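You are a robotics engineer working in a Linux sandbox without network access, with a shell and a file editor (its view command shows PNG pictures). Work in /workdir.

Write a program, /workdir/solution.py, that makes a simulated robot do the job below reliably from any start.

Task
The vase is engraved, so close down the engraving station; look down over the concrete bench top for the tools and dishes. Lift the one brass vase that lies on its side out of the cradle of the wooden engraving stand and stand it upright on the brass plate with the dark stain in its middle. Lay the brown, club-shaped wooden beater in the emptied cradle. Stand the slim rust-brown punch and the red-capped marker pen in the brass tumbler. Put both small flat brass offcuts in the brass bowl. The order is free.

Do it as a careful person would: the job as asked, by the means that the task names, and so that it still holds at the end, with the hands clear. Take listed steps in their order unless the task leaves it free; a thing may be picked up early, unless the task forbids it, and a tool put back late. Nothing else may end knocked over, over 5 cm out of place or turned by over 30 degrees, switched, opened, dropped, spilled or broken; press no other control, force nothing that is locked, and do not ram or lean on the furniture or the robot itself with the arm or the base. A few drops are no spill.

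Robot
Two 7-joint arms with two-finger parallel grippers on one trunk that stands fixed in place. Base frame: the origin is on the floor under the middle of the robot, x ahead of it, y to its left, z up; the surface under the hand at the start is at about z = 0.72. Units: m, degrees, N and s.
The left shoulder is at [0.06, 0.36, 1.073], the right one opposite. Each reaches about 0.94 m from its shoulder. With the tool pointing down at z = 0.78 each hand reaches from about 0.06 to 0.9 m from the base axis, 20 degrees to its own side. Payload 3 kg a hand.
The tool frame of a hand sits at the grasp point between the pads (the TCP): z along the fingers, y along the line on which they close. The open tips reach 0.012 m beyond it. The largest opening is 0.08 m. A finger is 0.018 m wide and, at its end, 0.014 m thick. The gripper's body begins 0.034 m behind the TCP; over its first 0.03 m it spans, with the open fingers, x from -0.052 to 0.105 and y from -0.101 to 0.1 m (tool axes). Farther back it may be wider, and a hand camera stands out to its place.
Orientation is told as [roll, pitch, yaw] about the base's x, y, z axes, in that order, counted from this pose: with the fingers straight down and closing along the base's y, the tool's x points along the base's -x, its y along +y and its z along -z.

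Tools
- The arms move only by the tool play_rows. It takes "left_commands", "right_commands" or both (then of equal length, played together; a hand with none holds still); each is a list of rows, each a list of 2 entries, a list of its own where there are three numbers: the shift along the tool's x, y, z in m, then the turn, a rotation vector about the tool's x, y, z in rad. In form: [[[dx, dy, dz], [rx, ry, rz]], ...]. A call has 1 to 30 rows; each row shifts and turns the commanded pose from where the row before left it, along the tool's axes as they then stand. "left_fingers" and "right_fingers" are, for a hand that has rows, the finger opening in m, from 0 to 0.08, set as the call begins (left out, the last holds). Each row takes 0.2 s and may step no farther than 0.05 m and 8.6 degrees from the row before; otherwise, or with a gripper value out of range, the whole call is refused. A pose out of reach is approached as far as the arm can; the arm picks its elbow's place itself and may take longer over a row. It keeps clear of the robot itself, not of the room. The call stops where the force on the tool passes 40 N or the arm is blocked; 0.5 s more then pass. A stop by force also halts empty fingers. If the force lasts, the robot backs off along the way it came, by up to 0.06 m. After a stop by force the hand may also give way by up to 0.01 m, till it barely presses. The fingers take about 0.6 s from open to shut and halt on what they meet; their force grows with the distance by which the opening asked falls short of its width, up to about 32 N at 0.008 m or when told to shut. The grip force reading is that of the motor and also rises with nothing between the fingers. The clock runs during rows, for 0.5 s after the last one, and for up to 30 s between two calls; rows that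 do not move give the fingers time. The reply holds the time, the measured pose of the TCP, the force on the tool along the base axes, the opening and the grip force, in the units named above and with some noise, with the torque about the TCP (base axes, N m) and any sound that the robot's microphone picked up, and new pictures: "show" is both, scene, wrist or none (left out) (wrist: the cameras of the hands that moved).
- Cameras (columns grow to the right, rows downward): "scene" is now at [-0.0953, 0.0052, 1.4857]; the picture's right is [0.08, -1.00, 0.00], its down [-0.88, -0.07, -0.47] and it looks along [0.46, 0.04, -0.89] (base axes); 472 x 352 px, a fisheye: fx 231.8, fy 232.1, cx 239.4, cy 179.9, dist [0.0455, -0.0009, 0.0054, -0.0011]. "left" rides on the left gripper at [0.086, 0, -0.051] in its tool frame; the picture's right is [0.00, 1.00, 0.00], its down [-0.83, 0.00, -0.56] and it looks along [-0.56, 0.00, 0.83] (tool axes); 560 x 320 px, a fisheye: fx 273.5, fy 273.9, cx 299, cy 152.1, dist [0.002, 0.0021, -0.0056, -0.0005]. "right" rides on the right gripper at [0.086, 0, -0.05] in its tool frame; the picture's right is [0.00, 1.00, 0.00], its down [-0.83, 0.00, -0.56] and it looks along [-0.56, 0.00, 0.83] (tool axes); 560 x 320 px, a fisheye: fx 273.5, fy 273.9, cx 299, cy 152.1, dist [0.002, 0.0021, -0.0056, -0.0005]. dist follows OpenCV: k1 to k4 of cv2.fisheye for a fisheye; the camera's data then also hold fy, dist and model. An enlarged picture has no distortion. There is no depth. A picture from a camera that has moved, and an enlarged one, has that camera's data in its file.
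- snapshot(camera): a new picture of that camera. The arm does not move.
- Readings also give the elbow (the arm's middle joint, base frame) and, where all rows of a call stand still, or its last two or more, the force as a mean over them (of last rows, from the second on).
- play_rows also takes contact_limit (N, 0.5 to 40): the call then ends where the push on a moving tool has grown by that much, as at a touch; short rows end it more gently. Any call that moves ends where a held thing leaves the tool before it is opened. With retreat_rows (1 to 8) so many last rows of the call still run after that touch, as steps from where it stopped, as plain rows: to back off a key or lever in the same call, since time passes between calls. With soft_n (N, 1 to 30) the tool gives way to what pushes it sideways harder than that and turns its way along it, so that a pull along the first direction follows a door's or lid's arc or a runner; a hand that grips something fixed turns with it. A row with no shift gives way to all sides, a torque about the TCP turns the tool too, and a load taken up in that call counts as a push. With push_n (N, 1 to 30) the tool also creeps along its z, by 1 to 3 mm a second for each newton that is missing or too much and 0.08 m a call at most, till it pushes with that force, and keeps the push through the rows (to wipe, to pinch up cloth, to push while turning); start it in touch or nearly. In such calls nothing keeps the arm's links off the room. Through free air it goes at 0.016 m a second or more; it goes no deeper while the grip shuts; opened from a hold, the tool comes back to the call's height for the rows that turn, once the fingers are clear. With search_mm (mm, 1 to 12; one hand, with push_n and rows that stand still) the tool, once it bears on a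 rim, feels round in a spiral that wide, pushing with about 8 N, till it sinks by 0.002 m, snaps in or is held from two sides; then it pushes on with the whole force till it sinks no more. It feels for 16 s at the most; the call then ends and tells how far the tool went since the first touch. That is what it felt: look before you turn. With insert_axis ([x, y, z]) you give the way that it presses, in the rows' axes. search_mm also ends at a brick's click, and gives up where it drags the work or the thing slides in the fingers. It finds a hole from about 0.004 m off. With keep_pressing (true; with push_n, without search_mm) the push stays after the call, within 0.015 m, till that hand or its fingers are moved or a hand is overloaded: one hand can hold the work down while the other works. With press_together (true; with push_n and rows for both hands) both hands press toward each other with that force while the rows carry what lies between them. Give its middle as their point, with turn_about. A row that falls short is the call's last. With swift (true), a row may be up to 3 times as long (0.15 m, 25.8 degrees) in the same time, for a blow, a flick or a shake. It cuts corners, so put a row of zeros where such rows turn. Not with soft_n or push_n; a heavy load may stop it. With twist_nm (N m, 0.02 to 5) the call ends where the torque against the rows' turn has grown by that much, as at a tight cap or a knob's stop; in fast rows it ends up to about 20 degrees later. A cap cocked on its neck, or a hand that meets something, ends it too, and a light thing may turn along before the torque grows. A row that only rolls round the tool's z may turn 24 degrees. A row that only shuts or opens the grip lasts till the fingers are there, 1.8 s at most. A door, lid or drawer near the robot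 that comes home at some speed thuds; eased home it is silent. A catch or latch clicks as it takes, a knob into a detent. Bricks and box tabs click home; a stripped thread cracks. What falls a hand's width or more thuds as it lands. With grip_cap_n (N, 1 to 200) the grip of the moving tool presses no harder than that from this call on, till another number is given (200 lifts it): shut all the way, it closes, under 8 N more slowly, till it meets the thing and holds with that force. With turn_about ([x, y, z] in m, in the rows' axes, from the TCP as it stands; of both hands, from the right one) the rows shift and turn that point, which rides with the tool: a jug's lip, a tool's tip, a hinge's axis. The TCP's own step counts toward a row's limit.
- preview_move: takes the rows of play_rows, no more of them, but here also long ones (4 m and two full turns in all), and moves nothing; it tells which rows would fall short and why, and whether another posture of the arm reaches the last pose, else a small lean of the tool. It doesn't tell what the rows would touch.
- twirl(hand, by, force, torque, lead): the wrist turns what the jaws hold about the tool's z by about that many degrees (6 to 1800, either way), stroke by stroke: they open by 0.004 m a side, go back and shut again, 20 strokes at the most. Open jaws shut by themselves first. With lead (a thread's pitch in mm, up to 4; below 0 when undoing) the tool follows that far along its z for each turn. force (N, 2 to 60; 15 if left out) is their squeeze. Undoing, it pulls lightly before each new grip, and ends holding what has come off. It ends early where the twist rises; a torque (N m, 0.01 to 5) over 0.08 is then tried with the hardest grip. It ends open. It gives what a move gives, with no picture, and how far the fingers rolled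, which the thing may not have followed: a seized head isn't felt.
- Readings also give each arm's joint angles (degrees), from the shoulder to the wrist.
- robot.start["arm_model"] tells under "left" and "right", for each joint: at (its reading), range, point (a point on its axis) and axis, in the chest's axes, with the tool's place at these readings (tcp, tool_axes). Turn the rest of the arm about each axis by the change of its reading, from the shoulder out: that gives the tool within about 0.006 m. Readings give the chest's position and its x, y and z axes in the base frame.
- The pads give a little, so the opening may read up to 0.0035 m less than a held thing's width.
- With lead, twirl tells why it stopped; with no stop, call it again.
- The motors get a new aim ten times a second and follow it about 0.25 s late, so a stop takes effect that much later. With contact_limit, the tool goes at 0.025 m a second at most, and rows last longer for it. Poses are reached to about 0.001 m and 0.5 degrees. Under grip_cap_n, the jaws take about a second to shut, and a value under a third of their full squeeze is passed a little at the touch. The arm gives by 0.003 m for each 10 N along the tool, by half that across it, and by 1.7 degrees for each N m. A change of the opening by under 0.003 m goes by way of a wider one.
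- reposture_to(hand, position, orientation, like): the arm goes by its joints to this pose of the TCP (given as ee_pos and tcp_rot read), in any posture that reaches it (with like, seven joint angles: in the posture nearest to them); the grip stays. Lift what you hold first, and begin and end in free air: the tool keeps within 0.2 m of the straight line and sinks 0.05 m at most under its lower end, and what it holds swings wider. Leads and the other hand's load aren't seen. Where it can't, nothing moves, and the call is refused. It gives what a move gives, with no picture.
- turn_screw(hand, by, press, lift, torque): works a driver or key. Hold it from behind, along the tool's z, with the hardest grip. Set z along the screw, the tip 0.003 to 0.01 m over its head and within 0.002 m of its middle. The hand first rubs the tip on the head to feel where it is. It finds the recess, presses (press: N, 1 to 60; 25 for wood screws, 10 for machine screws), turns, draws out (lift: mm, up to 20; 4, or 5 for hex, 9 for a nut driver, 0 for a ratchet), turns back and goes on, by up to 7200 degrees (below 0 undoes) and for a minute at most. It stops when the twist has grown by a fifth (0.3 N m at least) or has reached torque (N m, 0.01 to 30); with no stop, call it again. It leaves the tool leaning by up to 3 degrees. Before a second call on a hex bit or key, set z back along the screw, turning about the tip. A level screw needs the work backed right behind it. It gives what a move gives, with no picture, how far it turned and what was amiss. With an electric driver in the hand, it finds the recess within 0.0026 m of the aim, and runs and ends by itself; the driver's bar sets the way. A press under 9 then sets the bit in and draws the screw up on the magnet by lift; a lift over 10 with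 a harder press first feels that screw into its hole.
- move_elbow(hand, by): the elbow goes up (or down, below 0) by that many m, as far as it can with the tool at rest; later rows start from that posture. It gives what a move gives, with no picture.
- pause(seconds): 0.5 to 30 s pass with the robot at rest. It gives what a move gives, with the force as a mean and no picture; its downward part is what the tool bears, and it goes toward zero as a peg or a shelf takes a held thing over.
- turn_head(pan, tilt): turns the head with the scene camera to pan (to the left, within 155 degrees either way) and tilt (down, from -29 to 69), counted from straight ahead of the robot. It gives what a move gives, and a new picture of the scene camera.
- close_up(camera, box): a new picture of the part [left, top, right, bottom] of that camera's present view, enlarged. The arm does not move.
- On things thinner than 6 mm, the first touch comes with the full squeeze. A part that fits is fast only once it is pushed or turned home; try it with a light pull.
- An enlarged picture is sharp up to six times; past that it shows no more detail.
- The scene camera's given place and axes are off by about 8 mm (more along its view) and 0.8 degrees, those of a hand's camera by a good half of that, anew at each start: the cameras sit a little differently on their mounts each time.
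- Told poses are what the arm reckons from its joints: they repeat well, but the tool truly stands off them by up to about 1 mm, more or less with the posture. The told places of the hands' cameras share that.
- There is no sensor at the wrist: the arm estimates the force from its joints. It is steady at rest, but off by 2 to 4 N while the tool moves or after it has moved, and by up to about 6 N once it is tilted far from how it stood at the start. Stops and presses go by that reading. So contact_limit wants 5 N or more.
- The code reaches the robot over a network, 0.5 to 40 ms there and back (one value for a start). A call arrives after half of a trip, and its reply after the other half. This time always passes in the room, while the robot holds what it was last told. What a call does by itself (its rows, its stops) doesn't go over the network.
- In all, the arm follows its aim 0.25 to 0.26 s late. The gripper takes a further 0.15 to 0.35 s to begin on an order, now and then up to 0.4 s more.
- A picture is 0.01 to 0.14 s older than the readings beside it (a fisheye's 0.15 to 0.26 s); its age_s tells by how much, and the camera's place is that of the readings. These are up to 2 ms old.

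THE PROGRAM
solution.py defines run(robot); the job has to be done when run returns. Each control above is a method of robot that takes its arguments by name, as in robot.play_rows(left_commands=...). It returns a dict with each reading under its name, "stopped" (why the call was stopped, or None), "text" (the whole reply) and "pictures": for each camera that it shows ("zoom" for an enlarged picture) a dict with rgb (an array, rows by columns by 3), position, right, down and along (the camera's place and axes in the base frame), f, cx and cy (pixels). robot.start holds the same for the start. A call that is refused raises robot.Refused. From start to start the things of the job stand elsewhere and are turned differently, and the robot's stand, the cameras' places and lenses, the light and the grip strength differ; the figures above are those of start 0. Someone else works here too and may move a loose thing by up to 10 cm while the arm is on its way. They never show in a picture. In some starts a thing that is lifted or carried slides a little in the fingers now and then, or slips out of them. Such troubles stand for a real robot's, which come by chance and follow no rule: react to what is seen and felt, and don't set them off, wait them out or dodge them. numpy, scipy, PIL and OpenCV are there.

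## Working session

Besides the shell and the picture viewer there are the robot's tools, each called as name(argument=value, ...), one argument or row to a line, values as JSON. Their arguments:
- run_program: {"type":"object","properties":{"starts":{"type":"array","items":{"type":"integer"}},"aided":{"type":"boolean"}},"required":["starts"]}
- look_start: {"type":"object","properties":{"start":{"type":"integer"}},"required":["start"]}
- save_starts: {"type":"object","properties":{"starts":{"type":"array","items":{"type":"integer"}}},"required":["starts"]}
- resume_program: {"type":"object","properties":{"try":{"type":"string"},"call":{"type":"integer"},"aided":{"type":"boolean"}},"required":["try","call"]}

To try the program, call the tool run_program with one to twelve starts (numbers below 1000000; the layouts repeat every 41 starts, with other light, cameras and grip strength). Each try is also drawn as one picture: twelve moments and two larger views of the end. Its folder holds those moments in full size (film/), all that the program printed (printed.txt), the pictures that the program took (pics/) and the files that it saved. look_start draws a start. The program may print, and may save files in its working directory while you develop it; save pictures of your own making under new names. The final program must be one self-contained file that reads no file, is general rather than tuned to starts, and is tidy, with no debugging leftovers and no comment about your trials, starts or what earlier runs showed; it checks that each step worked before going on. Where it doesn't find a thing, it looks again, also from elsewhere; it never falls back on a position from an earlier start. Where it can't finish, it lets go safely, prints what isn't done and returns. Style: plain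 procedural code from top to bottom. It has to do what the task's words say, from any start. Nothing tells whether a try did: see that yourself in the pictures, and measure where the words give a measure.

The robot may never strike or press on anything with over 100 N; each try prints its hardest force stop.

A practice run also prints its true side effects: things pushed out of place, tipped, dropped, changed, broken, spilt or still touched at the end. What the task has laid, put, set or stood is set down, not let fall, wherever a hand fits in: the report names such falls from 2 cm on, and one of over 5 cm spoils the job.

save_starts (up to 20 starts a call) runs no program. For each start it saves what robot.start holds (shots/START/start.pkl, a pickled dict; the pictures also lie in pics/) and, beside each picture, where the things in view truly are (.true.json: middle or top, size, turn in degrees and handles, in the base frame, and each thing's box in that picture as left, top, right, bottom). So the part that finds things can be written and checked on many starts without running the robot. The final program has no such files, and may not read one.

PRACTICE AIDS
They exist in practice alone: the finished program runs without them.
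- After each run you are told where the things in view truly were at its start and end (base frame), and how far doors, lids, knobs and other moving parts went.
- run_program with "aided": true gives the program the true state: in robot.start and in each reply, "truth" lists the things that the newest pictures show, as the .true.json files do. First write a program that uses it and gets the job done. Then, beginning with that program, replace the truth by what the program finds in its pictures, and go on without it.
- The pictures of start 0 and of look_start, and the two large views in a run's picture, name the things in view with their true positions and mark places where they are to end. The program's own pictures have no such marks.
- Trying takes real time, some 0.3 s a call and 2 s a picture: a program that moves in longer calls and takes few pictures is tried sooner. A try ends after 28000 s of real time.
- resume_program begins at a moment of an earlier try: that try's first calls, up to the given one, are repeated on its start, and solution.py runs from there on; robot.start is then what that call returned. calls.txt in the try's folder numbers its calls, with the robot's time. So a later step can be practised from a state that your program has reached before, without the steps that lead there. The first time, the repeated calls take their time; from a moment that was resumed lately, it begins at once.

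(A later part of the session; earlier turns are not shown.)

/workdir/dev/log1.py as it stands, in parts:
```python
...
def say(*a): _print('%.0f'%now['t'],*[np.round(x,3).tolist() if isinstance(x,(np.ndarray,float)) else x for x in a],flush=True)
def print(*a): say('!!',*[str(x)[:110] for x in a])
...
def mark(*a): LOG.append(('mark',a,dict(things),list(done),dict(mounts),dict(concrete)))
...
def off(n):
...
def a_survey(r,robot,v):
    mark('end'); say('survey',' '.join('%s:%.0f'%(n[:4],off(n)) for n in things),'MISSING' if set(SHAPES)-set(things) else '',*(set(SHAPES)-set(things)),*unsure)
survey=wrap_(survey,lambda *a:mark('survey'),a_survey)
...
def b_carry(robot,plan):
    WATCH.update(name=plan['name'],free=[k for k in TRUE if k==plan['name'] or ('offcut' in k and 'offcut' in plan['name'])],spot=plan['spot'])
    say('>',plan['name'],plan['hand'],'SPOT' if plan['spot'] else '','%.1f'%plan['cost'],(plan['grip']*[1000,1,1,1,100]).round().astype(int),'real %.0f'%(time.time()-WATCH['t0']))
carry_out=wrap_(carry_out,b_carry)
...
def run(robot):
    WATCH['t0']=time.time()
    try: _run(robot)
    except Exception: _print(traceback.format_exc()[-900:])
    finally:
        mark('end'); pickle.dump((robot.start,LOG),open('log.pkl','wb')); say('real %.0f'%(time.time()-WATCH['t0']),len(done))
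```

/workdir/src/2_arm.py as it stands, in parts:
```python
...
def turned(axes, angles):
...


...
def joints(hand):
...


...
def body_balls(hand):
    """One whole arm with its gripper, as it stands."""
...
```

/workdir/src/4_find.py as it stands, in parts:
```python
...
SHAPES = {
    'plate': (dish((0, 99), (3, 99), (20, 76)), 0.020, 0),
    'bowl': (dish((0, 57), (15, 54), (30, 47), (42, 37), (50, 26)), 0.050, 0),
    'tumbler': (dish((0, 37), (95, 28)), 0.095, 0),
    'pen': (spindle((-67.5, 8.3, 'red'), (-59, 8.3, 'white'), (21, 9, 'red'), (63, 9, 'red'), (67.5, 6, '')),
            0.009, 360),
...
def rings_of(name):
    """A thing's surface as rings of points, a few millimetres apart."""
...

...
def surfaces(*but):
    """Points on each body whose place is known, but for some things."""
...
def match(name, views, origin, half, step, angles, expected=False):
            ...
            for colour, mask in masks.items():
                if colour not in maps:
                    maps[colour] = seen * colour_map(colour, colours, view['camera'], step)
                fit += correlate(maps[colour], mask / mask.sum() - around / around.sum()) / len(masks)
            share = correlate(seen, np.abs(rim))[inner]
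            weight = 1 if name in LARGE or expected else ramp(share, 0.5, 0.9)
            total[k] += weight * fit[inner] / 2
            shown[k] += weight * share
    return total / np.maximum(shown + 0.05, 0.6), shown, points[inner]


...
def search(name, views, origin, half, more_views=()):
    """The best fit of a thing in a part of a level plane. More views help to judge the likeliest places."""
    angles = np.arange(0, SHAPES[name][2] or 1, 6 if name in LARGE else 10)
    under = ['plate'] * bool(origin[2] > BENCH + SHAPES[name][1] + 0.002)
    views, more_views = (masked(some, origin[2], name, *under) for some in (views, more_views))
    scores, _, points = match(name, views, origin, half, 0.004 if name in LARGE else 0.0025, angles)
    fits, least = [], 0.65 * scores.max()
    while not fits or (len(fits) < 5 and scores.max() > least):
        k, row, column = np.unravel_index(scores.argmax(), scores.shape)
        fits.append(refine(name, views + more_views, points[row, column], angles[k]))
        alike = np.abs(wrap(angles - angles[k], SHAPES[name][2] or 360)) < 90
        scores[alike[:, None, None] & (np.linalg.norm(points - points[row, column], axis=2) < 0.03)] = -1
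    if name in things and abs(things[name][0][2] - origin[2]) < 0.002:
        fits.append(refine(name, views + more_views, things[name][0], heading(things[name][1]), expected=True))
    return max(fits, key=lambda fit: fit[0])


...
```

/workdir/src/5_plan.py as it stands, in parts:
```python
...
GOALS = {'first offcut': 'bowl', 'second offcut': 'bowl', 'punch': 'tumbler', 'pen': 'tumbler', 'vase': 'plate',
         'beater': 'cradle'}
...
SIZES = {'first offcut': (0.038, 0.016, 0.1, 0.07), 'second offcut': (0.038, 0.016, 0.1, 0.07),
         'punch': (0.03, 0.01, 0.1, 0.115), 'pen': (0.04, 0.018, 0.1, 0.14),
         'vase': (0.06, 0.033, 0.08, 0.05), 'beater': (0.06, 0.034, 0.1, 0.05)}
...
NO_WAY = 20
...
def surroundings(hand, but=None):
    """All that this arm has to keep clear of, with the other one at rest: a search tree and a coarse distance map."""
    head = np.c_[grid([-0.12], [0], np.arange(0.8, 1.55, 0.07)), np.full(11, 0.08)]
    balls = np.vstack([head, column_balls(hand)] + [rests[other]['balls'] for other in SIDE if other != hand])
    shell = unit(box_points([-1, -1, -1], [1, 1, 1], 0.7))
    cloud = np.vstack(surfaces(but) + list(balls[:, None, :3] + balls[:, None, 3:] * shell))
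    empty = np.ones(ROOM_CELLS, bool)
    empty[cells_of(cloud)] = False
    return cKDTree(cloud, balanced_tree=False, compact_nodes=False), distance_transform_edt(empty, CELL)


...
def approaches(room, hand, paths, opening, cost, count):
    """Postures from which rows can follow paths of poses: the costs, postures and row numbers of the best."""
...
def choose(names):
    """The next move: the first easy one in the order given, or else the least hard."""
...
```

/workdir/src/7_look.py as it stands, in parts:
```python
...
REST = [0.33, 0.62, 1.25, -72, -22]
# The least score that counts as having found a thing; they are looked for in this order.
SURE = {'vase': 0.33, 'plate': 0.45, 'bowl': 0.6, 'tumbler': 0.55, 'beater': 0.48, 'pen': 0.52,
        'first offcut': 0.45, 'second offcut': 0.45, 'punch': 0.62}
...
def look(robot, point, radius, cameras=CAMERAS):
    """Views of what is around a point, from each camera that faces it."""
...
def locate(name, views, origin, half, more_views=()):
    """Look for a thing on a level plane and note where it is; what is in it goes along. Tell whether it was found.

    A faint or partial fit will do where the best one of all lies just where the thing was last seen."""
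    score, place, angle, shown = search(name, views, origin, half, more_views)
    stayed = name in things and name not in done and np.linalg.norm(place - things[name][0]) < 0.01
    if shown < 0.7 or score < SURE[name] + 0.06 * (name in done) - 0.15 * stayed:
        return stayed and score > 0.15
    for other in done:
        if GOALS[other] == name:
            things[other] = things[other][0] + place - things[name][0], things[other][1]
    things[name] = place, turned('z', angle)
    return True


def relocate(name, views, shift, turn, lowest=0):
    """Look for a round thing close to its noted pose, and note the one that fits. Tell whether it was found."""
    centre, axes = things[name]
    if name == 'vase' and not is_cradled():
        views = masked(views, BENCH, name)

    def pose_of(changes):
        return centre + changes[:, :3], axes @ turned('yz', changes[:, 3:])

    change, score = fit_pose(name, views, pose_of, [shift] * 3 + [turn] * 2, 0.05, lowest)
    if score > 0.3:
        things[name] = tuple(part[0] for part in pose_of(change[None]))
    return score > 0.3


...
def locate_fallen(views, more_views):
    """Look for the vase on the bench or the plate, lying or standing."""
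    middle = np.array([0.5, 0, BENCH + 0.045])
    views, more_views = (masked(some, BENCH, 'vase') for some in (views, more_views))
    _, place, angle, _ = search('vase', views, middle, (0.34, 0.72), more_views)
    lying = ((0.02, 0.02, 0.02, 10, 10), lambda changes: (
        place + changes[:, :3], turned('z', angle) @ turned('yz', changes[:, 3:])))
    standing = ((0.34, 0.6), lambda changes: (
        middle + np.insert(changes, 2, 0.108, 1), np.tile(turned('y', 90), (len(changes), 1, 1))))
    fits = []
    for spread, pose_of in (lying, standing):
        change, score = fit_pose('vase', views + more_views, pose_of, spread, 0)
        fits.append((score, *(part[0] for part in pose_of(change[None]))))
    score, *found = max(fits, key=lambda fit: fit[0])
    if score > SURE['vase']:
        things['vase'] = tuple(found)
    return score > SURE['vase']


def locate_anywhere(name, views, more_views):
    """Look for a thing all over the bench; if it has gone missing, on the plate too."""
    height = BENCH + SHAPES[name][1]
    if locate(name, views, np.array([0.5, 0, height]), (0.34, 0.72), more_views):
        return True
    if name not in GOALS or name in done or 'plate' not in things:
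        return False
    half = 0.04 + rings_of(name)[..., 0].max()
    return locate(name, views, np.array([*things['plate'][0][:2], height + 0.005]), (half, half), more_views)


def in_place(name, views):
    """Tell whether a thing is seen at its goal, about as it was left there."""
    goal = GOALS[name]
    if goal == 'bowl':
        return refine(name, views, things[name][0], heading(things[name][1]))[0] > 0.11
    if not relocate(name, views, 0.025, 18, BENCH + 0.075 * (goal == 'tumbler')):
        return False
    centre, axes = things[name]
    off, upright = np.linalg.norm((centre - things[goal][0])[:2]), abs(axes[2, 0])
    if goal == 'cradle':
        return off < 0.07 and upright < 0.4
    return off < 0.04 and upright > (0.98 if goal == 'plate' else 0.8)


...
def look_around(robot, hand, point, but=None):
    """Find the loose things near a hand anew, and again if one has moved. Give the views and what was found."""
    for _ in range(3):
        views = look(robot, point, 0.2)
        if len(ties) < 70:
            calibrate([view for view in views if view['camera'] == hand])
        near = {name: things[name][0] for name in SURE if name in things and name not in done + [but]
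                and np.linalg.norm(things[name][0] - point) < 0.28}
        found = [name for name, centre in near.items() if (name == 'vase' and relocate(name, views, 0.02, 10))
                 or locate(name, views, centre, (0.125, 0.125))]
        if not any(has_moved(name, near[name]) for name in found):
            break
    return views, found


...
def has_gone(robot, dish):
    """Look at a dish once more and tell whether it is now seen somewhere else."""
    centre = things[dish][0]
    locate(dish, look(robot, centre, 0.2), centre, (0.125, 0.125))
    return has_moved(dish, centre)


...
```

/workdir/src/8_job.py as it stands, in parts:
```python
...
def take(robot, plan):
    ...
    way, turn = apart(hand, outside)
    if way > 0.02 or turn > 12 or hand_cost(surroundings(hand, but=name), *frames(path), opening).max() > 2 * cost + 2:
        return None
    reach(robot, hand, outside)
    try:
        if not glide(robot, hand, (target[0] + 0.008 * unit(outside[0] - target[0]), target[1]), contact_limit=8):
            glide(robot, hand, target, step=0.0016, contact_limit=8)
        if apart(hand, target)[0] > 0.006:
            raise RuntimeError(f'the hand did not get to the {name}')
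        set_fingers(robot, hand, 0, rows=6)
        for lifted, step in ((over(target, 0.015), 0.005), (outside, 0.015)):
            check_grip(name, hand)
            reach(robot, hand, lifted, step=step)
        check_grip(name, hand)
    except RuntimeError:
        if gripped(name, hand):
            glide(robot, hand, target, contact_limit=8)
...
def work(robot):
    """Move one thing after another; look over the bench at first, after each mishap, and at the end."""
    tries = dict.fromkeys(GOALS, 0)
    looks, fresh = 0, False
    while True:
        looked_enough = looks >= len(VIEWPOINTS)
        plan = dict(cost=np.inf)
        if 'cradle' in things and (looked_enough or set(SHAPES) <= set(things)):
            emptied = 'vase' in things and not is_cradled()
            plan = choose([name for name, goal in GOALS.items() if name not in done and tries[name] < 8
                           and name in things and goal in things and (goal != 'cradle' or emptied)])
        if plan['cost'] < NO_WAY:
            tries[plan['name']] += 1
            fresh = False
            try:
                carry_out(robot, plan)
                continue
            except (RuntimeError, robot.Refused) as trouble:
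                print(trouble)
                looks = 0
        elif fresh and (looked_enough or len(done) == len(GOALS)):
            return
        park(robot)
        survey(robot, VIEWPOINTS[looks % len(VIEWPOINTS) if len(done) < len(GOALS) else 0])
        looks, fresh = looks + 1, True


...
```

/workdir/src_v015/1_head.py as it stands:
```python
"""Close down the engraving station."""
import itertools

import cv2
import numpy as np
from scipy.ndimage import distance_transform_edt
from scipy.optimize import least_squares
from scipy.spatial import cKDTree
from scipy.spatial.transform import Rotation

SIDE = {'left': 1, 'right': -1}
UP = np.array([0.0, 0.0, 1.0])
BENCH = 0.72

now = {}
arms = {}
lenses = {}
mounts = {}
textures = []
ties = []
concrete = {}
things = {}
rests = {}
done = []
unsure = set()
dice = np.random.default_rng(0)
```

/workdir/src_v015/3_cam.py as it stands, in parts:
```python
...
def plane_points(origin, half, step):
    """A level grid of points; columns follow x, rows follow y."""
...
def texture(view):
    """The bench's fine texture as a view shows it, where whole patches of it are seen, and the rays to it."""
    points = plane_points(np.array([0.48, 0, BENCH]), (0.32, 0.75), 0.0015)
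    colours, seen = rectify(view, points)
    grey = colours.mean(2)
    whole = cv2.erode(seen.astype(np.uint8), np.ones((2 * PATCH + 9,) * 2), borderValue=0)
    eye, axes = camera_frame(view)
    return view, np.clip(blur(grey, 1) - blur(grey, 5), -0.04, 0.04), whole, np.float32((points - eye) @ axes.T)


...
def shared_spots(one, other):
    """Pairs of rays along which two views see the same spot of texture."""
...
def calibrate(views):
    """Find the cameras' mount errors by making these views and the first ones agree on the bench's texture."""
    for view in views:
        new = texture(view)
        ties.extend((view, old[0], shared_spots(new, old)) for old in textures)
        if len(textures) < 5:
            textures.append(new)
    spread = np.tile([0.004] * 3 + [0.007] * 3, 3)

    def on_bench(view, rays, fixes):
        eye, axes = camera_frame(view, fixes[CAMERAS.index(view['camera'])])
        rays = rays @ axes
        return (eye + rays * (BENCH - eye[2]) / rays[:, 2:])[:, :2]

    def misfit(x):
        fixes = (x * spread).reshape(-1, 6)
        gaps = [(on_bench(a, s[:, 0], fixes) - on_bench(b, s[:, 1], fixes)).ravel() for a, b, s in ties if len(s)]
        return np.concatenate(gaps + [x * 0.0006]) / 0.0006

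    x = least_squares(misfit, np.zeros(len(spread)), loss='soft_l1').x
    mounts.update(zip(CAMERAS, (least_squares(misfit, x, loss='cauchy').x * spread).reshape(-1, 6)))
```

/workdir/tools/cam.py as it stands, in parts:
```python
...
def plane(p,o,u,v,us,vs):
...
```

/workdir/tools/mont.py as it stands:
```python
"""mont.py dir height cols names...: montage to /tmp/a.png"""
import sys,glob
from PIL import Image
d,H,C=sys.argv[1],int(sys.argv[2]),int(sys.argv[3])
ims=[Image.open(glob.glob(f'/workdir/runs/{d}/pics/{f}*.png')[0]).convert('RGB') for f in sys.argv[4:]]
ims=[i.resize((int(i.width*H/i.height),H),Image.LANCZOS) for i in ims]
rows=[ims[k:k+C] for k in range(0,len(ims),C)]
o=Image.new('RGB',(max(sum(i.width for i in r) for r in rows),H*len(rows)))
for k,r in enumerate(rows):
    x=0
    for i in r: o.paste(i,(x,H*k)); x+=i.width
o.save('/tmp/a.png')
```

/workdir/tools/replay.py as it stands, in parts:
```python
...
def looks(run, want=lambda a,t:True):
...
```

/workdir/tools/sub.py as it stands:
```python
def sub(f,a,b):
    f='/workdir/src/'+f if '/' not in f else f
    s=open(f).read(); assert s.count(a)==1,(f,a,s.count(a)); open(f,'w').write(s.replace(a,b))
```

```bash
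cd /workdir && python - <<'E'
exec(open('tools/sub.py').read())
sub('1_head.py', "unsure = set()\n", "unsure = set()\nbumps = []\n")
sub('4_find.py', '''"""The best fit of a thing in a part of a level plane. More views help to judge the likeliest places."""''',
    '''"""The best few fits of a thing in a part of a level plane, in order. More views help to judge them."""''')
sub('4_find.py', "    return max(fits, key=lambda fit: fit[0])\n", "    return sorted(fits, key=lambda fit: -fit[0])\n")
sub('7_look.py', "score, place, angle, shown = search(name, views, origin, half, more_views)", "score, place, angle, shown = search(name, views, origin, half, more_views)[0]")
sub('7_look.py', '''def relocate(name, views, shift, turn, lowest=0):
    """Look for a round thing close to its noted pose, and note the one that fits. Tell whether it was found."""
    centre, axes = things[name]
''', '''def relocate(name, views, rough, shift, turn, least, lowest=0):
    """Look for a round thing close to a rough pose; note its pose if it scores enough. Tell whether it was found."""
    centre, axes = rough
''')
sub('7_look.py', '''    if score > 0.3:
        things[name] = tuple(part[0] for part in pose_of(change[None]))
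    return score > 0.3
''', '''    if score > least:
        things[name] = tuple(part[0] for part in pose_of(change[None]))
    return score > least
''')
sub('7_look.py', '''    middle = np.array([0.5, 0, BENCH + 0.045])
''', '''    middle = MIDDLE + 0.045 * UP
''')
sub('7_look.py', "_, place, angle, _ = search('vase', views, middle, (0.34, 0.72), more_views)", "_, place, angle, _ = search('vase', views, middle, AREA, more_views)[0]")
sub('7_look.py', '''    """Look for a thing all over the bench; if it has gone missing, on the plate too."""
    height = BENCH + SHAPES[name][1]
    if locate(name, views, np.array([0.5, 0, height]), (0.34, 0.72), more_views):
        return True
    if name not in GOALS or name in done or 'plate' not in things:
        return False
    half = 0.04 + rings_of(name)[..., 0].max()
    return locate(name, views, np.array([*things['plate'][0][:2], height + 0.005]), (half, half), more_views)
''', '''    """Look for a thing all over the bench; if it has gone missing, also on the plate and propped on anything."""
    middle = MIDDLE + SHAPES[name][1] * UP
    if locate(name, views, middle, AREA, more_views):
        return True
    if name not in GOALS or name in done or 'plate' not in things:
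        return False
    half = 0.04 + rings_of(name)[..., 0].max()
    if locate(name, views, np.array([*things['plate'][0][:2], middle[2] + 0.005]), (half, half), more_views):
        return True
    return GOALS[name] != 'bowl' and any(
        relocate(name, views + more_views, (place, turned('z', angle)), 0.03, 25, SURE[name])
        for _, place, angle, _ in search(name, views, middle, AREA, more_views))


def locate_again(name, views):
    """Look for a thing around where it was last seen."""
    centre, axes = things[name]
    if (name == 'vase' or axes[2, 2] < 1) and relocate(name, views, things[name], 0.02, 10, SURE[name]):
        return True
    return locate(name, views, centre, (0.125, 0.125))
''')
sub('7_look.py', "relocate(name, views, 0.025, 18, BENCH + 0.075 * (goal == 'tumbler'))", "relocate(name, views, things[name], 0.025, 18, 0.3, BENCH + 0.075 * (goal == 'tumbler'))")
sub('7_look.py', '''        found = [name for name, centre in near.items() if (name == 'vase' and relocate(name, views, 0.02, 10))
                 or locate(name, views, centre, (0.125, 0.125))]
''', '''        found = [name for name in near if locate_again(name, views)]
''')
sub('7_look.py', "    locate(dish, look(robot, centre, 0.2), centre, (0.125, 0.125))\n", "    locate_again(dish, look(robot, centre, 0.2))\n")
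sub('7_look.py', "# The least score that counts", "MIDDLE, AREA = np.array([0.5, 0, BENCH]), (0.34, 0.72)   # the part of the bench that is searched, and half its sides\n# The least score that counts")
sub('5_plan.py', "'punch': (0.03, 0.01, 0.1, 0.115), 'pen': (0.04, 0.018, 0.1, 0.14)", "'punch': (0.026, 0.01, 0.1, 0.115), 'pen': (0.037, 0.018, 0.1, 0.14)")
sub('5_plan.py', """    cloud = np.vstack(surfaces(but) + list(balls[:, None, :3] + balls[:, None, 3:] * shell))
""", """    base = plane_points(np.array([0.06, 0, 0.74]), (0.105, 0.49), 0.015)
    cloud = np.vstack([*surfaces(but), *base, *(balls[:, None, :3] + balls[:, None, 3:] * shell)])
""")
sub('5_plan.py', """    plan = dict(cost=np.inf)
    for hand in SIDE:
        room = surroundings(hand, but=name)
        cost = ways[5] + 2 * short + NO_WAY * (name == 'beater') * (paths[:, 0, 4] < -18)
        cost, q, index = approaches(room, hand, paths, opening, cost, 1200)
""", """    extra = ways[5] + 2 * short + NO_WAY * (name == 'beater') * (paths[:, 0, 4] < -18)
    extra += 4 * sum(np.linalg.norm(paths[:, -1, :3] - bump, axis=1) < 0.012 for bump in bumps)
    plan = dict(cost=np.inf)
    for hand in SIDE:
        room = surroundings(hand, but=name)
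        cost, q, index = approaches(room, hand, paths, opening, extra, 1200)
""")
sub('8_job.py', """            raise RuntimeError(f'the hand did not get to the {name}')""", """            bumps.append(target[0])
            raise RuntimeError(f'the hand did not get to the {name}')""")
E
cat > /tmp/t2.py <<'E'
exec(open('/workdir/tools/replay.py').read())
print(sum(turned('z',a)[2,2]<1 for a in np.linspace(-400,400,3001)))
for a,t,V,TR in looks('022_start210',lambda a,t:a[0]=='survey' and 250<t<350):
    t0=time.time(); print(locate_anywhere('pen',V[:3],V[3:]),things.get('pen'),time.time()-t0)
    if t<270:
        for h in SIDE:
            q=joints(h); rests[h]=dict(posture=q,balls=body_balls(h))
        print(choose(['pen']))
E
python /tmp/t2.py
```

```text
621
True (array([0.202, 0.131, 0.741]), array([[-0.976,  0.112,  0.185],
       [-0.111, -0.994,  0.021],
       [ 0.186,  0.   ,  0.983]])) 18.48328399658203
{'cost': np.float64(1.9118891171798797), 'name': 'pen', 'spot': None, 'hand': 'right', 'posture': array([ 76.339,  12.466,   3.307, 139.437, -11.643,  27.211,  83.424]), 'grip': array([  0.053, -15.492,  -0.   ,   1.   ,   0.1  ])}
True (array([0.204, 0.132, 0.741]), array([[-0.977,  0.105,  0.183],
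       [-0.103, -0.994,  0.019],
       [ 0.184,  0.   ,  0.983]])) 19.92702054977417
True (array([0.205, 0.132, 0.741]), array([[-0.977,  0.114,  0.18 ],
       [-0.112, -0.993,  0.021],
       [ 0.181,  0.   ,  0.983]])) 19.228245735168457
```

```bash
cd /workdir && python - <<'E'
exec(open('tools/sub.py').read())
sub('3_cam.py', '''    """The bench's fine texture as a view shows it, where whole patches of it are seen, and the rays to it."""''',
 '''    """A view's frame, the bench's fine texture in it, where whole patches of that are seen, and the rays to it."""''')
sub('3_cam.py', """    return view, np.clip(blur""", """    frame = {key: view[key] for key in ('camera', 'position', 'right', 'down', 'along')}
    return frame, np.clip(blur""")
sub('3_cam.py', "ties.extend((view, old[0], shared_spots(new, old))", "ties.extend((new[0], old[0], shared_spots(new, old))")
sub('4_find.py', """    return total / np.maximum(shown + 0.05, 0.6), shown, points[inner]
""", """    for scores, weights in zip(total, shown):
        scores /= np.maximum(weights + 0.05, 0.6)
    return total, shown, points[inner]
""")
sub('dev/log1.py', "say('real %.0f'%(time.time()-WATCH['t0']),len(done))", "say('real %.0f'%(time.time()-WATCH['t0']),len(done))")
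E
python /tmp/mem.py | tail -9; sed -i 's/ + 0.05, 0.6), shown, points/XX/' /dev/null
python - <<'E'
exec(open('/workdir/tools/sub.py').read())
# shorter dev printing: no line for an ordinary survey, none for real time
sub('/workdir/dev/log1.py', """    mark('end'); say('survey',' '.join('%s:%.0f'%(n[:4],off(n)) for n in things),""", """    mark('end'); say('survey',' '.join('%s:%.0f'%(n[:4],off(n)) for n in things if off(n)>4.5),""")
sub('/workdir/dev/log1.py', """    say('>',plan['name'],plan['hand'],'SPOT' if plan['spot'] else '','%.1f'%plan['cost'],(plan['grip']*[1000,1,1,1,100]).round().astype(int),'real %.0f'%(time.time()-WATCH['t0']))""",
"""    say(plan['name'].split()[0],plan['hand'][0]+(' SPOT' if plan['spot'] else ''),'%.1f'%plan['cost']); mark('plan',plan)""")
E
cat src/*.py dev/log1.py > solution.py; cat src/*.py | awk 'length>120'
```

```text
locate_anywhere tumbler peak 220 now 212
locate_anywhere beater peak 231 now 194
locate_anywhere pen peak 270 now 226
locate_anywhere first of peak 270 now 194
locate_anywhere second o peak 270 now 194
locate_anywhere punch peak 270 now 205
10
plan peak 288 now 195
shift peak 288 now 195
sed: couldn't edit /dev/null: not a regular file
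```

run_program(
  starts=[216,217,218,219,220,221,222,223,224,225],
  aided=true,
)

```text
start 216: the program ran to its end; ended at 449 s after 243 calls; force stops 0; side effects: none; picture: runs/023_start216/film.png
truly, at the start (base frame, m): unfinished brass vase middle [0.827, 0.261, 1.067], turned -77.0 degrees; tarnished brass plate middle [0.486, -0.045, 0.73], turned -173.0 degrees; wooden beater middle [0.48, 0.44, 0.736], turned 0.0 degrees; stand cradle top [0.827, 0.26, 1.03], turned -77.0 degrees; marker pen middle [0.347, 0.35, 0.729], turned 140.0 degrees; brass tumbler middle [0.451, 0.2, 0.768], turned -170.0 degrees; engraving stand middle [0.832, 0.257, 0.889], turned -90.0 degrees; engraving punch middle [0.341, 0.208, 0.724], turned -91.0 degrees; brass offcut middle [0.294, 0.142, 0.724], turned 19.0 degrees; brass bowl middle [0.31, -0.261, 0.745], turned 83.0 degrees; brass offcut middle [0.428, -0.259, 0.724], turned -12.0 degrees; rail nut middle [0.784, 0.18, 1.019], turned to 0.0 degrees (shut 0.0, open 1440.0)
truly, at the end (base frame, m): unfinished brass vase middle [0.482, -0.048, 0.875], turned 34.0 degrees; tarnished brass plate middle [0.486, -0.045, 0.73], turned -173.0 degrees; wooden beater middle [0.828, 0.26, 1.06], turned 13.0 degrees; stand cradle top [0.827, 0.26, 1.03], turned -77.0 degrees; marker pen middle [0.453, 0.178, 0.792], turned 97.0 degrees; brass tumbler middle [0.451, 0.2, 0.768], turned -170.0 degrees; engraving stand middle [0.832, 0.257, 0.889], turned -90.0 degrees; brass offcut middle [0.311, -0.256, 0.739], turned 24.0 degrees; brass bowl middle [0.31, -0.261, 0.745], turned 83.0 degrees; brass offcut middle [0.313, -0.262, 0.732], turned -6.0 degrees
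truly, parts that move: rail nut turns from 0 (shut) to 1440 (open) degrees: 0 at the start, 0 to 0 on the way, 0 at the end; washer slides from 0 (shut) to 6 (open) mm: -0 at the start, -0 to -0 on the way, -0 at the end; rail nut turns from 0 (shut) to 1440 (open) degrees: 0 at the start, 0 to 0 on the way, 0 at the end; rail nut turns from 0 (shut) to 1440 (open) degrees: 0 at the start, 0 to 0 on the way, 0 at the end
11 survey  
11 first l 1.2
94 second l 3.2
150 punch r 2.0
204 hold punch 2->5 dp 5 0.009
226 pen r 4.0
296 vase l 3.5
362 beater l 2.9
449 survey seco:6 
449 real 1044 6

start 217: the program ran to its end; ended at 431 s after 252 calls; force stops 0; side effects: none; picture: runs/023_start217/film.png
truly, at the start (base frame, m): unfinished brass vase middle [0.827, 0.16, 1.067], turned -77.0 degrees; tarnished brass plate middle [0.52, -0.07, 0.73], turned -90.0 degrees; wooden beater middle [0.574, 0.389, 0.736], turned 177.0 degrees; stand cradle top [0.827, 0.16, 1.03], turned -77.0 degrees; marker pen middle [0.455, 0.275, 0.729], turned 162.0 degrees; brass tumbler middle [0.279, 0.107, 0.768], turned -83.0 degrees; engraving stand middle [0.832, 0.157, 0.889], turned -90.0 degrees; engraving punch middle [0.341, 0.107, 0.724], turned -91.0 degrees; brass offcut middle [0.294, -0.127, 0.724], turned 122.0 degrees; brass bowl middle [0.329, -0.279, 0.745], turned 100.0 degrees; brass offcut middle [0.471, -0.322, 0.724], turned 17.0 degrees
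truly, at the end (base frame, m): unfinished brass vase middle [0.517, -0.07, 0.875], turned 53.0 degrees; tarnished brass plate middle [0.52, -0.07, 0.73], turned -90.0 degrees; wooden beater middle [0.82, 0.158, 1.062], turned -166.0 degrees; marker pen middle [0.29, 0.111, 0.791], turned 149.0 degrees; brass tumbler middle [0.279, 0.107, 0.768], turned -83.0 degrees; engraving stand middle [0.832, 0.157, 0.889], turned -90.0 degrees; brass offcut middle [0.332, -0.279, 0.74], turned 94.0 degrees; brass bowl middle [0.329, -0.279, 0.745], turned 100.0 degrees; brass offcut middle [0.328, -0.279, 0.732], turned 75.0 degrees; finished brass vase middle [0.487, 0.681, 0.878], turned -65.0 degrees
truly, parts that move: rail nut turns from 0 (shut) to 1440 (open) degrees: 0 at the start, 0 to 0 on the way, 0 at the end; washer slides from 0 (shut) to 6 (open) mm: -0 at the start, -0 to -0 on the way, -0 at the end; rail nut turns from 0 (shut) to 1440 (open) degrees: 0 at the start, 0 to 0 on the way, 0 at the end; rail nut turns from 0 (shut) to 1440 (open) degrees: 0 at the start, 0 to 0 on the way, 0 at the end
11 survey  
11 first l 1.8
87 second l 1.2
136 punch r 2.2
206 pen r 1.1
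264 vase l 4.3
333 beater l 4.3
347 beater l 4.5
399 hold beater 3->9 dp -4 0.037
431 survey beat:7 
431 real 1038 6

start 218: the program ran to its end; ended at 421 s after 237 calls; force stops 0; side effects: none; picture: runs/023_start218/film.png
truly, at the start (base frame, m): unfinished brass vase middle [0.827, -0.04, 1.067], turned -77.0 degrees; tarnished brass plate middle [0.52, -0.27, 0.73], turned -90.0 degrees; wooden beater middle [0.36, 0.138, 0.736], turned 0.0 degrees; stand cradle top [0.827, -0.04, 1.03], turned -77.0 degrees; marker pen middle [0.29, -0.003, 0.729], turned 83.0 degrees; brass tumbler middle [0.479, -0.086, 0.768], turned -107.0 degrees; engraving stand middle [0.832, -0.043, 0.889], turned -90.0 degrees; engraving punch middle [0.341, -0.093, 0.724], turned -91.0 degrees; brass offcut middle [0.349, -0.261, 0.724], turned -167.0 degrees; brass bowl middle [0.349, -0.631, 0.745], turned 40.0 degrees; brass offcut middle [0.406, -0.506, 0.724], turned 38.0 degrees
truly, at the end (base frame, m): unfinished brass vase middle [0.518, -0.265, 0.875], turned -123.0 degrees; tarnished brass plate middle [0.52, -0.27, 0.73], turned -90.0 degrees; wooden beater middle [0.829, -0.04, 1.06], turned 13.0 degrees; marker pen middle [0.476, -0.07, 0.791], turned 9.0 degrees; brass tumbler middle [0.478, -0.084, 0.768], turned -106.0 degrees; engraving stand middle [0.832, -0.043, 0.889], turned -90.0 degrees; engraving punch middle [0.482, -0.104, 0.78], turned 104.0 degrees; brass offcut middle [0.349, -0.63, 0.74], turned -178.0 degrees; brass bowl middle [0.349, -0.631, 0.745], turned 40.0 degrees; brass offcut middle [0.349, -0.631, 0.732], turned -5.0 degrees; big brass vase middle [0.447, 0.676, 0.917], turned -75.0 degrees
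truly, parts that move: rail nut turns from 0 (shut) to 1440 (open) degrees: 0 at the start, 0 to 0 on the way, 0 at the end; rail nut turns from 0 (shut) to 1440 (open) degrees: 0 at the start, 0 to 0 on the way, 0 at the end; washer slides from 0 (shut) to 6 (open) mm: -0 at the start, -0 to -0 on the way, -0 at the end; rail nut turns from 0 (shut) to 1440 (open) degrees: 0 at the start, 0 to 0 on the way, 0 at the end
12 survey  
12 first r 2.2
82 second r 2.5
131 punch l 1.5
203 pen l 1.0
270 vase r 1.9
339 beater r 1.5
421 survey pen:5 
421 real 1003 6

start 219: the program ran to its end; ended at 463 s after 241 calls; force stops 0; side effects: none; picture: runs/023_start219/film.png
truly, at the start (base frame, m): unfinished brass vase middle [0.777, 0.21, 1.067], turned -77.0 degrees; tarnished brass plate middle [0.47, -0.02, 0.73], turned -90.0 degrees; wooden beater middle [0.43, 0.39, 0.736], turned 0.0 degrees; stand cradle top [0.777, 0.21, 1.03], turned -77.0 degrees; marker pen middle [0.21, 0.211, 0.729], turned 98.0 degrees; brass tumbler middle [0.41, 0.302, 0.768], turned 148.0 degrees; engraving stand middle [0.782, 0.207, 0.889], turned -90.0 degrees; engraving punch middle [0.291, 0.157, 0.724], turned -91.0 degrees; brass offcut middle [0.317, -0.068, 0.724], turned -111.0 degrees; brass bowl middle [0.376, -0.23, 0.745], turned 106.0 degrees; brass offcut middle [0.331, -0.337, 0.724], turned 7.0 degrees; rail nut middle [0.734, 0.13, 1.019], turned to 0.0 degrees (shut 0.0, open 1440.0)
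truly, at the end (base frame, m): unfinished brass vase middle [0.466, -0.021, 0.875], turned 49.0 degrees; tarnished brass plate middle [0.47, -0.02, 0.73], turned -90.0 degrees; wooden beater middle [0.77, 0.207, 1.062], turned -167.0 degrees; stand cradle top [0.777, 0.21, 1.03], turned -77.0 degrees; marker pen middle [0.409, 0.286, 0.791], turned 83.0 degrees; brass tumbler middle [0.41, 0.301, 0.768], turned 148.0 degrees; engraving stand middle [0.782, 0.207, 0.889], turned -90.0 degrees; brass offcut middle [0.378, -0.229, 0.74], turned -156.0 degrees; brass bowl middle [0.376, -0.23, 0.745], turned 106.0 degrees; brass offcut middle [0.375, -0.229, 0.732], turned 24.0 degrees; finished brass vase middle [0.437, 0.731, 0.878], turned -65.0 degrees
truly, parts that move: rail nut turns from 0 (shut) to 1440 (open) degrees: 0 at the start, 0 to 0 on the way, 0 at the end; washer slides from 0 (shut) to 6 (open) mm: -0 at the start, -0 to -0 on the way, -0 at the end; rail nut turns from 0 (shut) to 1440 (open) degrees: 0 at the start, 0 to 0 on the way, 0 at the end; rail nut turns from 0 (shut) to 1440 (open) degrees: 0 at the start, 0 to 0 on the way, 0 at the end
11 survey  
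11 first l 3.5
93 second l 1.3
142 punch r 2.1
203 hold punch 3->5 dp 3 0.009
225 pen r 1.5
286 vase l 4.9
342 hold vase 2->6 dp 1 0.032
357 beater l 9.0
463 survey  
463 real 1214 6

start 220: the program ran to its end; ended at 513 s after 288 calls; force stops 0; side effects: none; picture: runs/023_start220/film.png
truly, at the start (base frame, m): unfinished brass vase middle [0.777, 0.411, 1.067], turned -77.0 degrees; tarnished brass plate middle [0.47, 0.18, 0.73], turned -90.0 degrees; wooden beater middle [0.525, 0.581, 0.736], turned 4.0 degrees; stand cradle top [0.777, 0.41, 1.03], turned -77.0 degrees; marker pen middle [0.321, 0.513, 0.729], turned 27.0 degrees; brass tumbler middle [0.408, 0.402, 0.768], turned -129.0 degrees; engraving stand middle [0.782, 0.407, 0.889], turned -90.0 degrees; engraving punch middle [0.291, 0.358, 0.724], turned -91.0 degrees; brass offcut middle [0.227, -0.02, 0.724], turned -124.0 degrees; brass bowl middle [0.351, -0.19, 0.745], turned -129.0 degrees; brass offcut middle [0.435, 0.035, 0.724], turned -40.0 degrees
truly, at the end (base frame, m): unfinished brass vase middle [0.471, 0.181, 0.875], turned -124.0 degrees; tarnished brass plate middle [0.47, 0.18, 0.73], turned -90.0 degrees; wooden beater middle [0.777, 0.409, 1.06], turned 13.0 degrees; stand cradle top [0.777, 0.41, 1.03], turned -77.0 degrees; marker pen middle [0.402, 0.382, 0.792], turned -93.0 degrees; brass tumbler middle [0.408, 0.402, 0.768], turned -129.0 degrees; engraving stand middle [0.782, 0.407, 0.889], turned -90.0 degrees; engraving punch middle [0.416, 0.418, 0.779], turned -115.0 degrees; brass offcut middle [0.353, -0.188, 0.74], turned 147.0 degrees; brass bowl middle [0.351, -0.19, 0.745], turned -129.0 degrees; brass offcut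 middle [0.352, -0.192, 0.732], turned -31.0 degrees
truly, parts that move: rail nut turns from 0 (shut) to 1440 (open) degrees: 0 at the start, 0 to 0 on the way, 0 at the end; washer slides from 0 (shut) to 6 (open) mm: -0 at the start, -0 to -0 on the way, -0 at the end; rail nut turns from 0 (shut) to 1440 (open) degrees: 0 at the start, 0 to 0 on the way, 0 at the end; rail nut turns from 0 (shut) to 1440 (open) degrees: 0 at the start, 0 to 0 on the way, 0 at the end
12 survey  
12 first l 1.0
87 second l 1.6
135 punch r SPOT 2.5
190 hold punch 1->13 dp -17 0.008
190 again punch
200 hold punch 13->1 dp 17 0.008
200 again punch
217 hold punch 2->7 dp -6 0.008
232 punch r 2.1
293 pen l 2.3
345 OFF beater:9
365 vase l 2.2
379 OFF beater:9
412 OFF beater:9
426 beater l 2.4
513 survey seco:5 
513 real 1157 6

start 221: the program ran to its end; ended at 495 s after 280 calls; force stops 0; side effects: none; picture: runs/023_start221/film.png
truly, at the start (base frame, m): unfinished brass vase middle [0.827, 0.11, 1.067], turned -77.0 degrees; tarnished brass plate middle [0.522, -0.17, 0.73], turned -166.0 degrees; wooden beater middle [0.502, 0.279, 0.736], turned 6.0 degrees; stand cradle top [0.827, 0.11, 1.03], turned -77.0 degrees; marker pen middle [0.274, 0.249, 0.729], turned -125.0 degrees; brass tumbler middle [0.459, 0.043, 0.768], turned 75.0 degrees; engraving stand middle [0.832, 0.107, 0.889], turned -90.0 degrees; engraving punch middle [0.341, 0.057, 0.724], turned -91.0 degrees; brass offcut middle [0.283, -0.326, 0.724], turned -66.0 degrees; brass bowl middle [0.34, -0.477, 0.745], turned 144.0 degrees; brass offcut middle [0.378, -0.194, 0.724], turned 86.0 degrees; rail nut middle [0.784, 0.03, 1.019], turned to 0.0 degrees (shut 0.0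, open 1440.0)
truly, at the end (base frame, m): unfinished brass vase middle [0.461, -0.099, 0.875], turned 43.0 degrees; tarnished brass plate middle [0.462, -0.093, 0.73], turned -168.0 degrees; wooden beater middle [0.802, 0.103, 1.065], turned 14.0 degrees; marker pen middle [0.463, 0.022, 0.792], turned -87.0 degrees; brass tumbler middle [0.459, 0.043, 0.768], turned 75.0 degrees; engraving stand middle [0.832, 0.107, 0.889], turned -90.0 degrees; brass offcut middle [0.338, -0.478, 0.739], turned 164.0 degrees; brass bowl middle [0.34, -0.477, 0.745], turned 144.0 degrees; brass offcut middle [0.337, -0.477, 0.731], turned -16.0 degrees; finished brass vase middle [0.487, 0.631, 0.878], turned -65.0 degrees
truly, parts that move: rail nut turns from 0 (shut) to 1440 (open) degrees: 0 at the start, 0 to 0 on the way, 0 at the end; washer slides from 0 (shut) to 6 (open) mm: -0 at the start, -0 to -0 on the way, -0 at the end; rail nut turns from 0 (shut) to 1440 (open) degrees: 0 at the start, 0 to 0 on the way, 0 at the end; rail nut turns from 0 (shut) to 1440 (open) degrees: 0 at the start, 0 to 0 on the way, 0 at the end
11 survey  
11 first r 5.6
47 OFF punch:14
57 TRUE MOVE plate [-0.06, 0.077, 0.0] 0
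74 OFF plate:96 punch:14
87 second l SPOT 3.6
112 OFF plate:96 punch:14
145 OFF punch:14
158 second r 3.7
207 punch r 1.4
274 pen r 1.9
338 vase l 4.6
392 hold vase 5->4 dp -1 0.032
407 beater r 3.8
495 survey  
495 real 1133 6

start 222: the program ran to its end; ended at 437 s after 241 calls; force stops 0; side effects: none; picture: runs/023_start222/film.png
truly, at the start (base frame, m): unfinished brass vase middle [0.827, 0.111, 1.067], turned -77.0 degrees; tarnished brass plate middle [0.505, -0.193, 0.73], turned 167.0 degrees; wooden beater middle [0.474, 0.265, 0.736], turned 40.0 degrees; stand cradle top [0.827, 0.11, 1.03], turned -77.0 degrees; marker pen middle [0.291, 0.24, 0.729], turned 89.0 degrees; brass tumbler middle [0.419, 0.004, 0.768], turned 20.0 degrees; engraving stand middle [0.832, 0.107, 0.889], turned -90.0 degrees; engraving punch middle [0.341, 0.058, 0.724], turned -91.0 degrees; brass offcut middle [0.29, -0.075, 0.724], turned -76.0 degrees; brass bowl middle [0.302, -0.253, 0.745], turned 102.0 degrees; brass offcut middle [0.348, -0.423, 0.724], turned -108.0 degrees; rail nut middle [0.784, 0.03, 1.019], turned to 0.0 degrees (shut 0.0, open 1440.0)
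truly, at the end (base frame, m): unfinished brass vase middle [0.502, -0.195, 0.875], turned 33.0 degrees; tarnished brass plate middle [0.505, -0.193, 0.73], turned 167.0 degrees; wooden beater middle [0.824, 0.109, 1.061], turned 13.0 degrees; stand cradle top [0.827, 0.11, 1.03], turned -77.0 degrees; marker pen middle [0.426, -0.017, 0.792], turned 111.0 degrees; brass tumbler middle [0.418, 0.004, 0.768], turned 21.0 degrees; engraving stand middle [0.832, 0.107, 0.889], turned -90.0 degrees; brass offcut middle [0.303, -0.253, 0.739], turned -148.0 degrees; brass bowl middle [0.302, -0.253, 0.745], turned 102.0 degrees; brass offcut middle [0.305, -0.253, 0.731], turned -159.0 degrees; finished brass vase middle [0.487, 0.631, 0.878], turned -65.0 degrees
truly, parts that move: rail nut turns from 0 (shut) to 1440 (open) degrees: 0 at the start, 0 to 0 on the way, 0 at the end; washer slides from 0 (shut) to 6 (open) mm: -0 at the start, -0 to -0 on the way, -0 at the end; rail nut turns from 0 (shut) to 1440 (open) degrees: 0 at the start, 0 to 0 on the way, 0 at the end; rail nut turns from 0 (shut) to 1440 (open) degrees: 0 at the start, 0 to 0 on the way, 0 at the end; rail nut turns from 0 (shut) to 1440 (open) degrees: 0 at the start, 0 to 0 on the way, 0 at the end
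11 survey  
11 first l 2.5
94 second l 1.6
147 punch r 1.7
221 pen r 1.7
285 vase l 3.6
351 beater l 3.7
437 survey punc:5 
437 real 1064 6

start 223: the program ran to its end; ended at 519 s after 268 calls; force stops 0; side effects: none; picture: runs/023_start223/film.png
truly, at the start (base frame, m): unfinished brass vase middle [0.777, 0.21, 1.067], turned -77.0 degrees; tarnished brass plate middle [0.491, -0.086, 0.73], turned -94.0 degrees; wooden beater middle [0.403, 0.308, 0.736], turned 22.0 degrees; stand cradle top [0.777, 0.21, 1.03], turned -77.0 degrees; marker pen middle [0.234, 0.201, 0.729], turned -81.0 degrees; brass tumbler middle [0.356, 0.178, 0.768], turned 162.0 degrees; engraving stand middle [0.782, 0.207, 0.889], turned -90.0 degrees; engraving punch middle [0.291, 0.157, 0.724], turned -91.0 degrees; brass offcut middle [0.293, -0.094, 0.724], turned -141.0 degrees; brass bowl middle [0.345, -0.29, 0.745], turned -115.0 degrees; brass offcut middle [0.307, -0.031, 0.724], turned -133.0 degrees; rail nut middle [0.734, 0.13, 1.019], turned to 0.0 degrees (shut 0.0, open 1440.0)
truly, at the end (base frame, m): unfinished brass vase middle [0.489, -0.09, 0.875], turned 51.0 degrees; tarnished brass plate middle [0.491, -0.086, 0.73], turned -94.0 degrees; wooden beater middle [0.776, 0.209, 1.061], turned -167.0 degrees; stand cradle top [0.777, 0.21, 1.03], turned -77.0 degrees; marker pen middle [0.364, 0.158, 0.792], turned 120.0 degrees; brass tumbler middle [0.356, 0.178, 0.768], turned 162.0 degrees; engraving stand middle [0.782, 0.207, 0.889], turned -90.0 degrees; brass offcut middle [0.348, -0.292, 0.74], turned 170.0 degrees; brass bowl middle [0.345, -0.29, 0.745], turned -115.0 degrees; brass offcut middle [0.347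, -0.291, 0.732], turned 171.0 degrees; finished brass vase middle [0.437, 0.731, 0.878], turned -65.0 degrees
truly, parts that move: rail nut turns from 0 (shut) to 1440 (open) degrees: 0 at the start, 0 to 0 on the way, 0 at the end; washer slides from 0 (shut) to 6 (open) mm: -0 at the start, -0 to -0 on the way, 0 at the end; rail nut turns from 0 (shut) to 1440 (open) degrees: 0 at the start, 0 to 0 on the way, 0 at the end; rail nut turns from 0 (shut) to 1440 (open) degrees: 0 at the start, 0 to 0 on the way, 0 at the end
12 survey  
12 first l 1.4
98 second l 1.1
148 punch l SPOT 2.0
217 punch r 1.0
288 pen r 4.2
361 vase l 3.7
436 beater l 3.2
519 survey  
519 real 1229 6

start 224: the program ran to its end; ended at 442 s after 253 calls; force stops 0; side effects: none; picture: runs/023_start224/film.png
truly, at the start (base frame, m): unfinished brass vase middle [0.827, 0.161, 1.067], turned -77.0 degrees; tarnished brass plate middle [0.52, -0.07, 0.73], turned -90.0 degrees; wooden beater middle [0.531, 0.36, 0.736], turned 172.0 degrees; stand cradle top [0.827, 0.16, 1.03], turned -77.0 degrees; marker pen middle [0.435, 0.11, 0.729], turned 136.0 degrees; brass tumbler middle [0.427, 0.254, 0.768], turned 46.0 degrees; engraving stand middle [0.832, 0.157, 0.889], turned -90.0 degrees; engraving punch middle [0.341, 0.108, 0.724], turned -91.0 degrees; brass offcut middle [0.273, -0.095, 0.724], turned -51.0 degrees; brass bowl middle [0.394, -0.273, 0.745], turned -68.0 degrees; brass offcut middle [0.398, -0.423, 0.724], turned 178.0 degrees; rail nut middle [0.784, 0.08, 1.019], turned to 0.0 degrees (shut 0.0, open 1440.0)
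truly, at the end (base frame, m): unfinished brass vase middle [0.518, -0.07, 0.875], turned 45.0 degrees; tarnished brass plate middle [0.52, -0.07, 0.73], turned -90.0 degrees; wooden beater middle [0.819, 0.157, 1.062], turned -167.0 degrees; stand cradle top [0.827, 0.16, 1.03], turned -77.0 degrees; marker pen middle [0.428, 0.241, 0.791], turned 5.0 degrees; brass tumbler middle [0.424, 0.253, 0.768], turned 41.0 degrees; engraving stand middle [0.832, 0.157, 0.889], turned -90.0 degrees; brass offcut middle [0.391, -0.266, 0.738], turned -21.0 degrees; brass bowl middle [0.394, -0.273, 0.745], turned -68.0 degrees; brass offcut middle [0.396, -0.275, 0.732], turned 170.0 degrees; finished brass vase middle [0.487, 0.681, 0.878], turned -65.0 degrees
truly, parts that move: rail nut turns from 0 (shut) to 1440 (open) degrees: 0 at the start, 0 to 0 on the way, 0 at the end; washer slides from 0 (shut) to 6 (open) mm: -0 at the start, -0 to -0 on the way, 0 at the end; rail nut turns from 0 (shut) to 1440 (open) degrees: 0 at the start, 0 to 0 on the way, 0 at the end; rail nut turns from 0 (shut) to 1440 (open) degrees: 0 at the start, 0 to 0 on the way, 0 at the end; rail nut turns from 0 (shut) to 1440 (open) degrees: 0 at the start, 0 to 0 on the way, 0 at the end
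11 survey  
11 first r 3.7
82 second l 1.2
96 OFF plate:7 punch:7
127 OFF punch:7
140 in_place second offcut True 8 ([0.391, -0.266, 0.738], 13)
140 punch r 3.2
193 hold punch 4->6 dp 3 0.009
210 gone tumbler False 7
215 pen r 2.7
257 OFF beater:8
277 vase l 5.8
294 OFF beater:8
335 OFF beater:8
349 beater l 5.4
442 survey seco:8 
442 real 1066 6

start 225: the program ran to its end; ended at 594 s after 308 calls; force stops 0; side effects: none; picture: runs/023_start225/film.png
truly, at the start (base frame, m): unfinished brass vase middle [0.777, 0.11, 1.067], turned -77.0 degrees; tarnished brass plate middle [0.536, -0.191, 0.73], turned -86.0 degrees; wooden beater middle [0.493, 0.207, 0.736], turned -96.0 degrees; stand cradle top [0.777, 0.11, 1.03], turned -77.0 degrees; marker pen middle [0.277, 0.197, 0.729], turned 59.0 degrees; brass tumbler middle [0.38, 0.177, 0.768], turned -88.0 degrees; engraving stand middle [0.782, 0.107, 0.889], turned -90.0 degrees; engraving punch middle [0.291, 0.057, 0.724], turned -91.0 degrees; brass offcut middle [0.239, -0.152, 0.724], turned 15.0 degrees; brass bowl middle [0.246, -0.296, 0.745], turned 28.0 degrees; brass offcut middle [0.404, -0.333, 0.724], turned -92.0 degrees; rail nut middle [0.734, 0.03, 1.019], turned to 0.0 degrees (shut 0.0, open 1440.0)
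truly, at the end (base frame, m): unfinished brass vase middle [0.54, -0.193, 0.875], turned -118.0 degrees; tarnished brass plate middle [0.536, -0.191, 0.73], turned -86.0 degrees; wooden beater middle [0.775, 0.109, 1.06], turned 13.0 degrees; stand cradle top [0.777, 0.11, 1.03], turned -77.0 degrees; marker pen middle [0.382, 0.154, 0.792], turned 95.0 degrees; brass tumbler middle [0.38, 0.176, 0.768], turned -86.0 degrees; engraving stand middle [0.782, 0.107, 0.889], turned -90.0 degrees; brass offcut middle [0.246, -0.295, 0.74], turned 9.0 degrees; brass bowl middle [0.246, -0.296, 0.745], turned 28.0 degrees; brass offcut middle [0.248, -0.296, 0.732], turned -14.0 degrees; finished brass vase middle [0.437, 0.631, 0.878], turned -65.0 degrees
truly, parts that move: rail nut turns from 0 (shut) to 1440 (open) degrees: 0 at the start, 0 to 0 on the way, 0 at the end; washer slides from 0 (shut) to 6 (open) mm: -0 at the start, -0 to -0 on the way, -0 at the end; rail nut turns from 0 (shut) to 1440 (open) degrees: 0 at the start, 0 to 0 on the way, 0 at the end; rail nut turns from 0 (shut) to 1440 (open) degrees: 0 at the start, 0 to 0 on the way, 0 at the end
11 survey  
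11 first l 3.7
87 second l 3.2
142 punch r 5.2
163 OFF beater:6
222 pen r 1.4
246 TARGET MOVE pen [-0.009, -0.069, 0.0]
252 !! the hand did not get to the pen
272 survey vase:5 
272 pen r 2.6
369 vase r 2.3
417 hold vase 6->2 dp -5 0.032
431 beater l SPOT 7.2
511 hold beater 6->2 dp -3 0.037
523 beater l 2.3
594 survey  
594 real 1330 6
```

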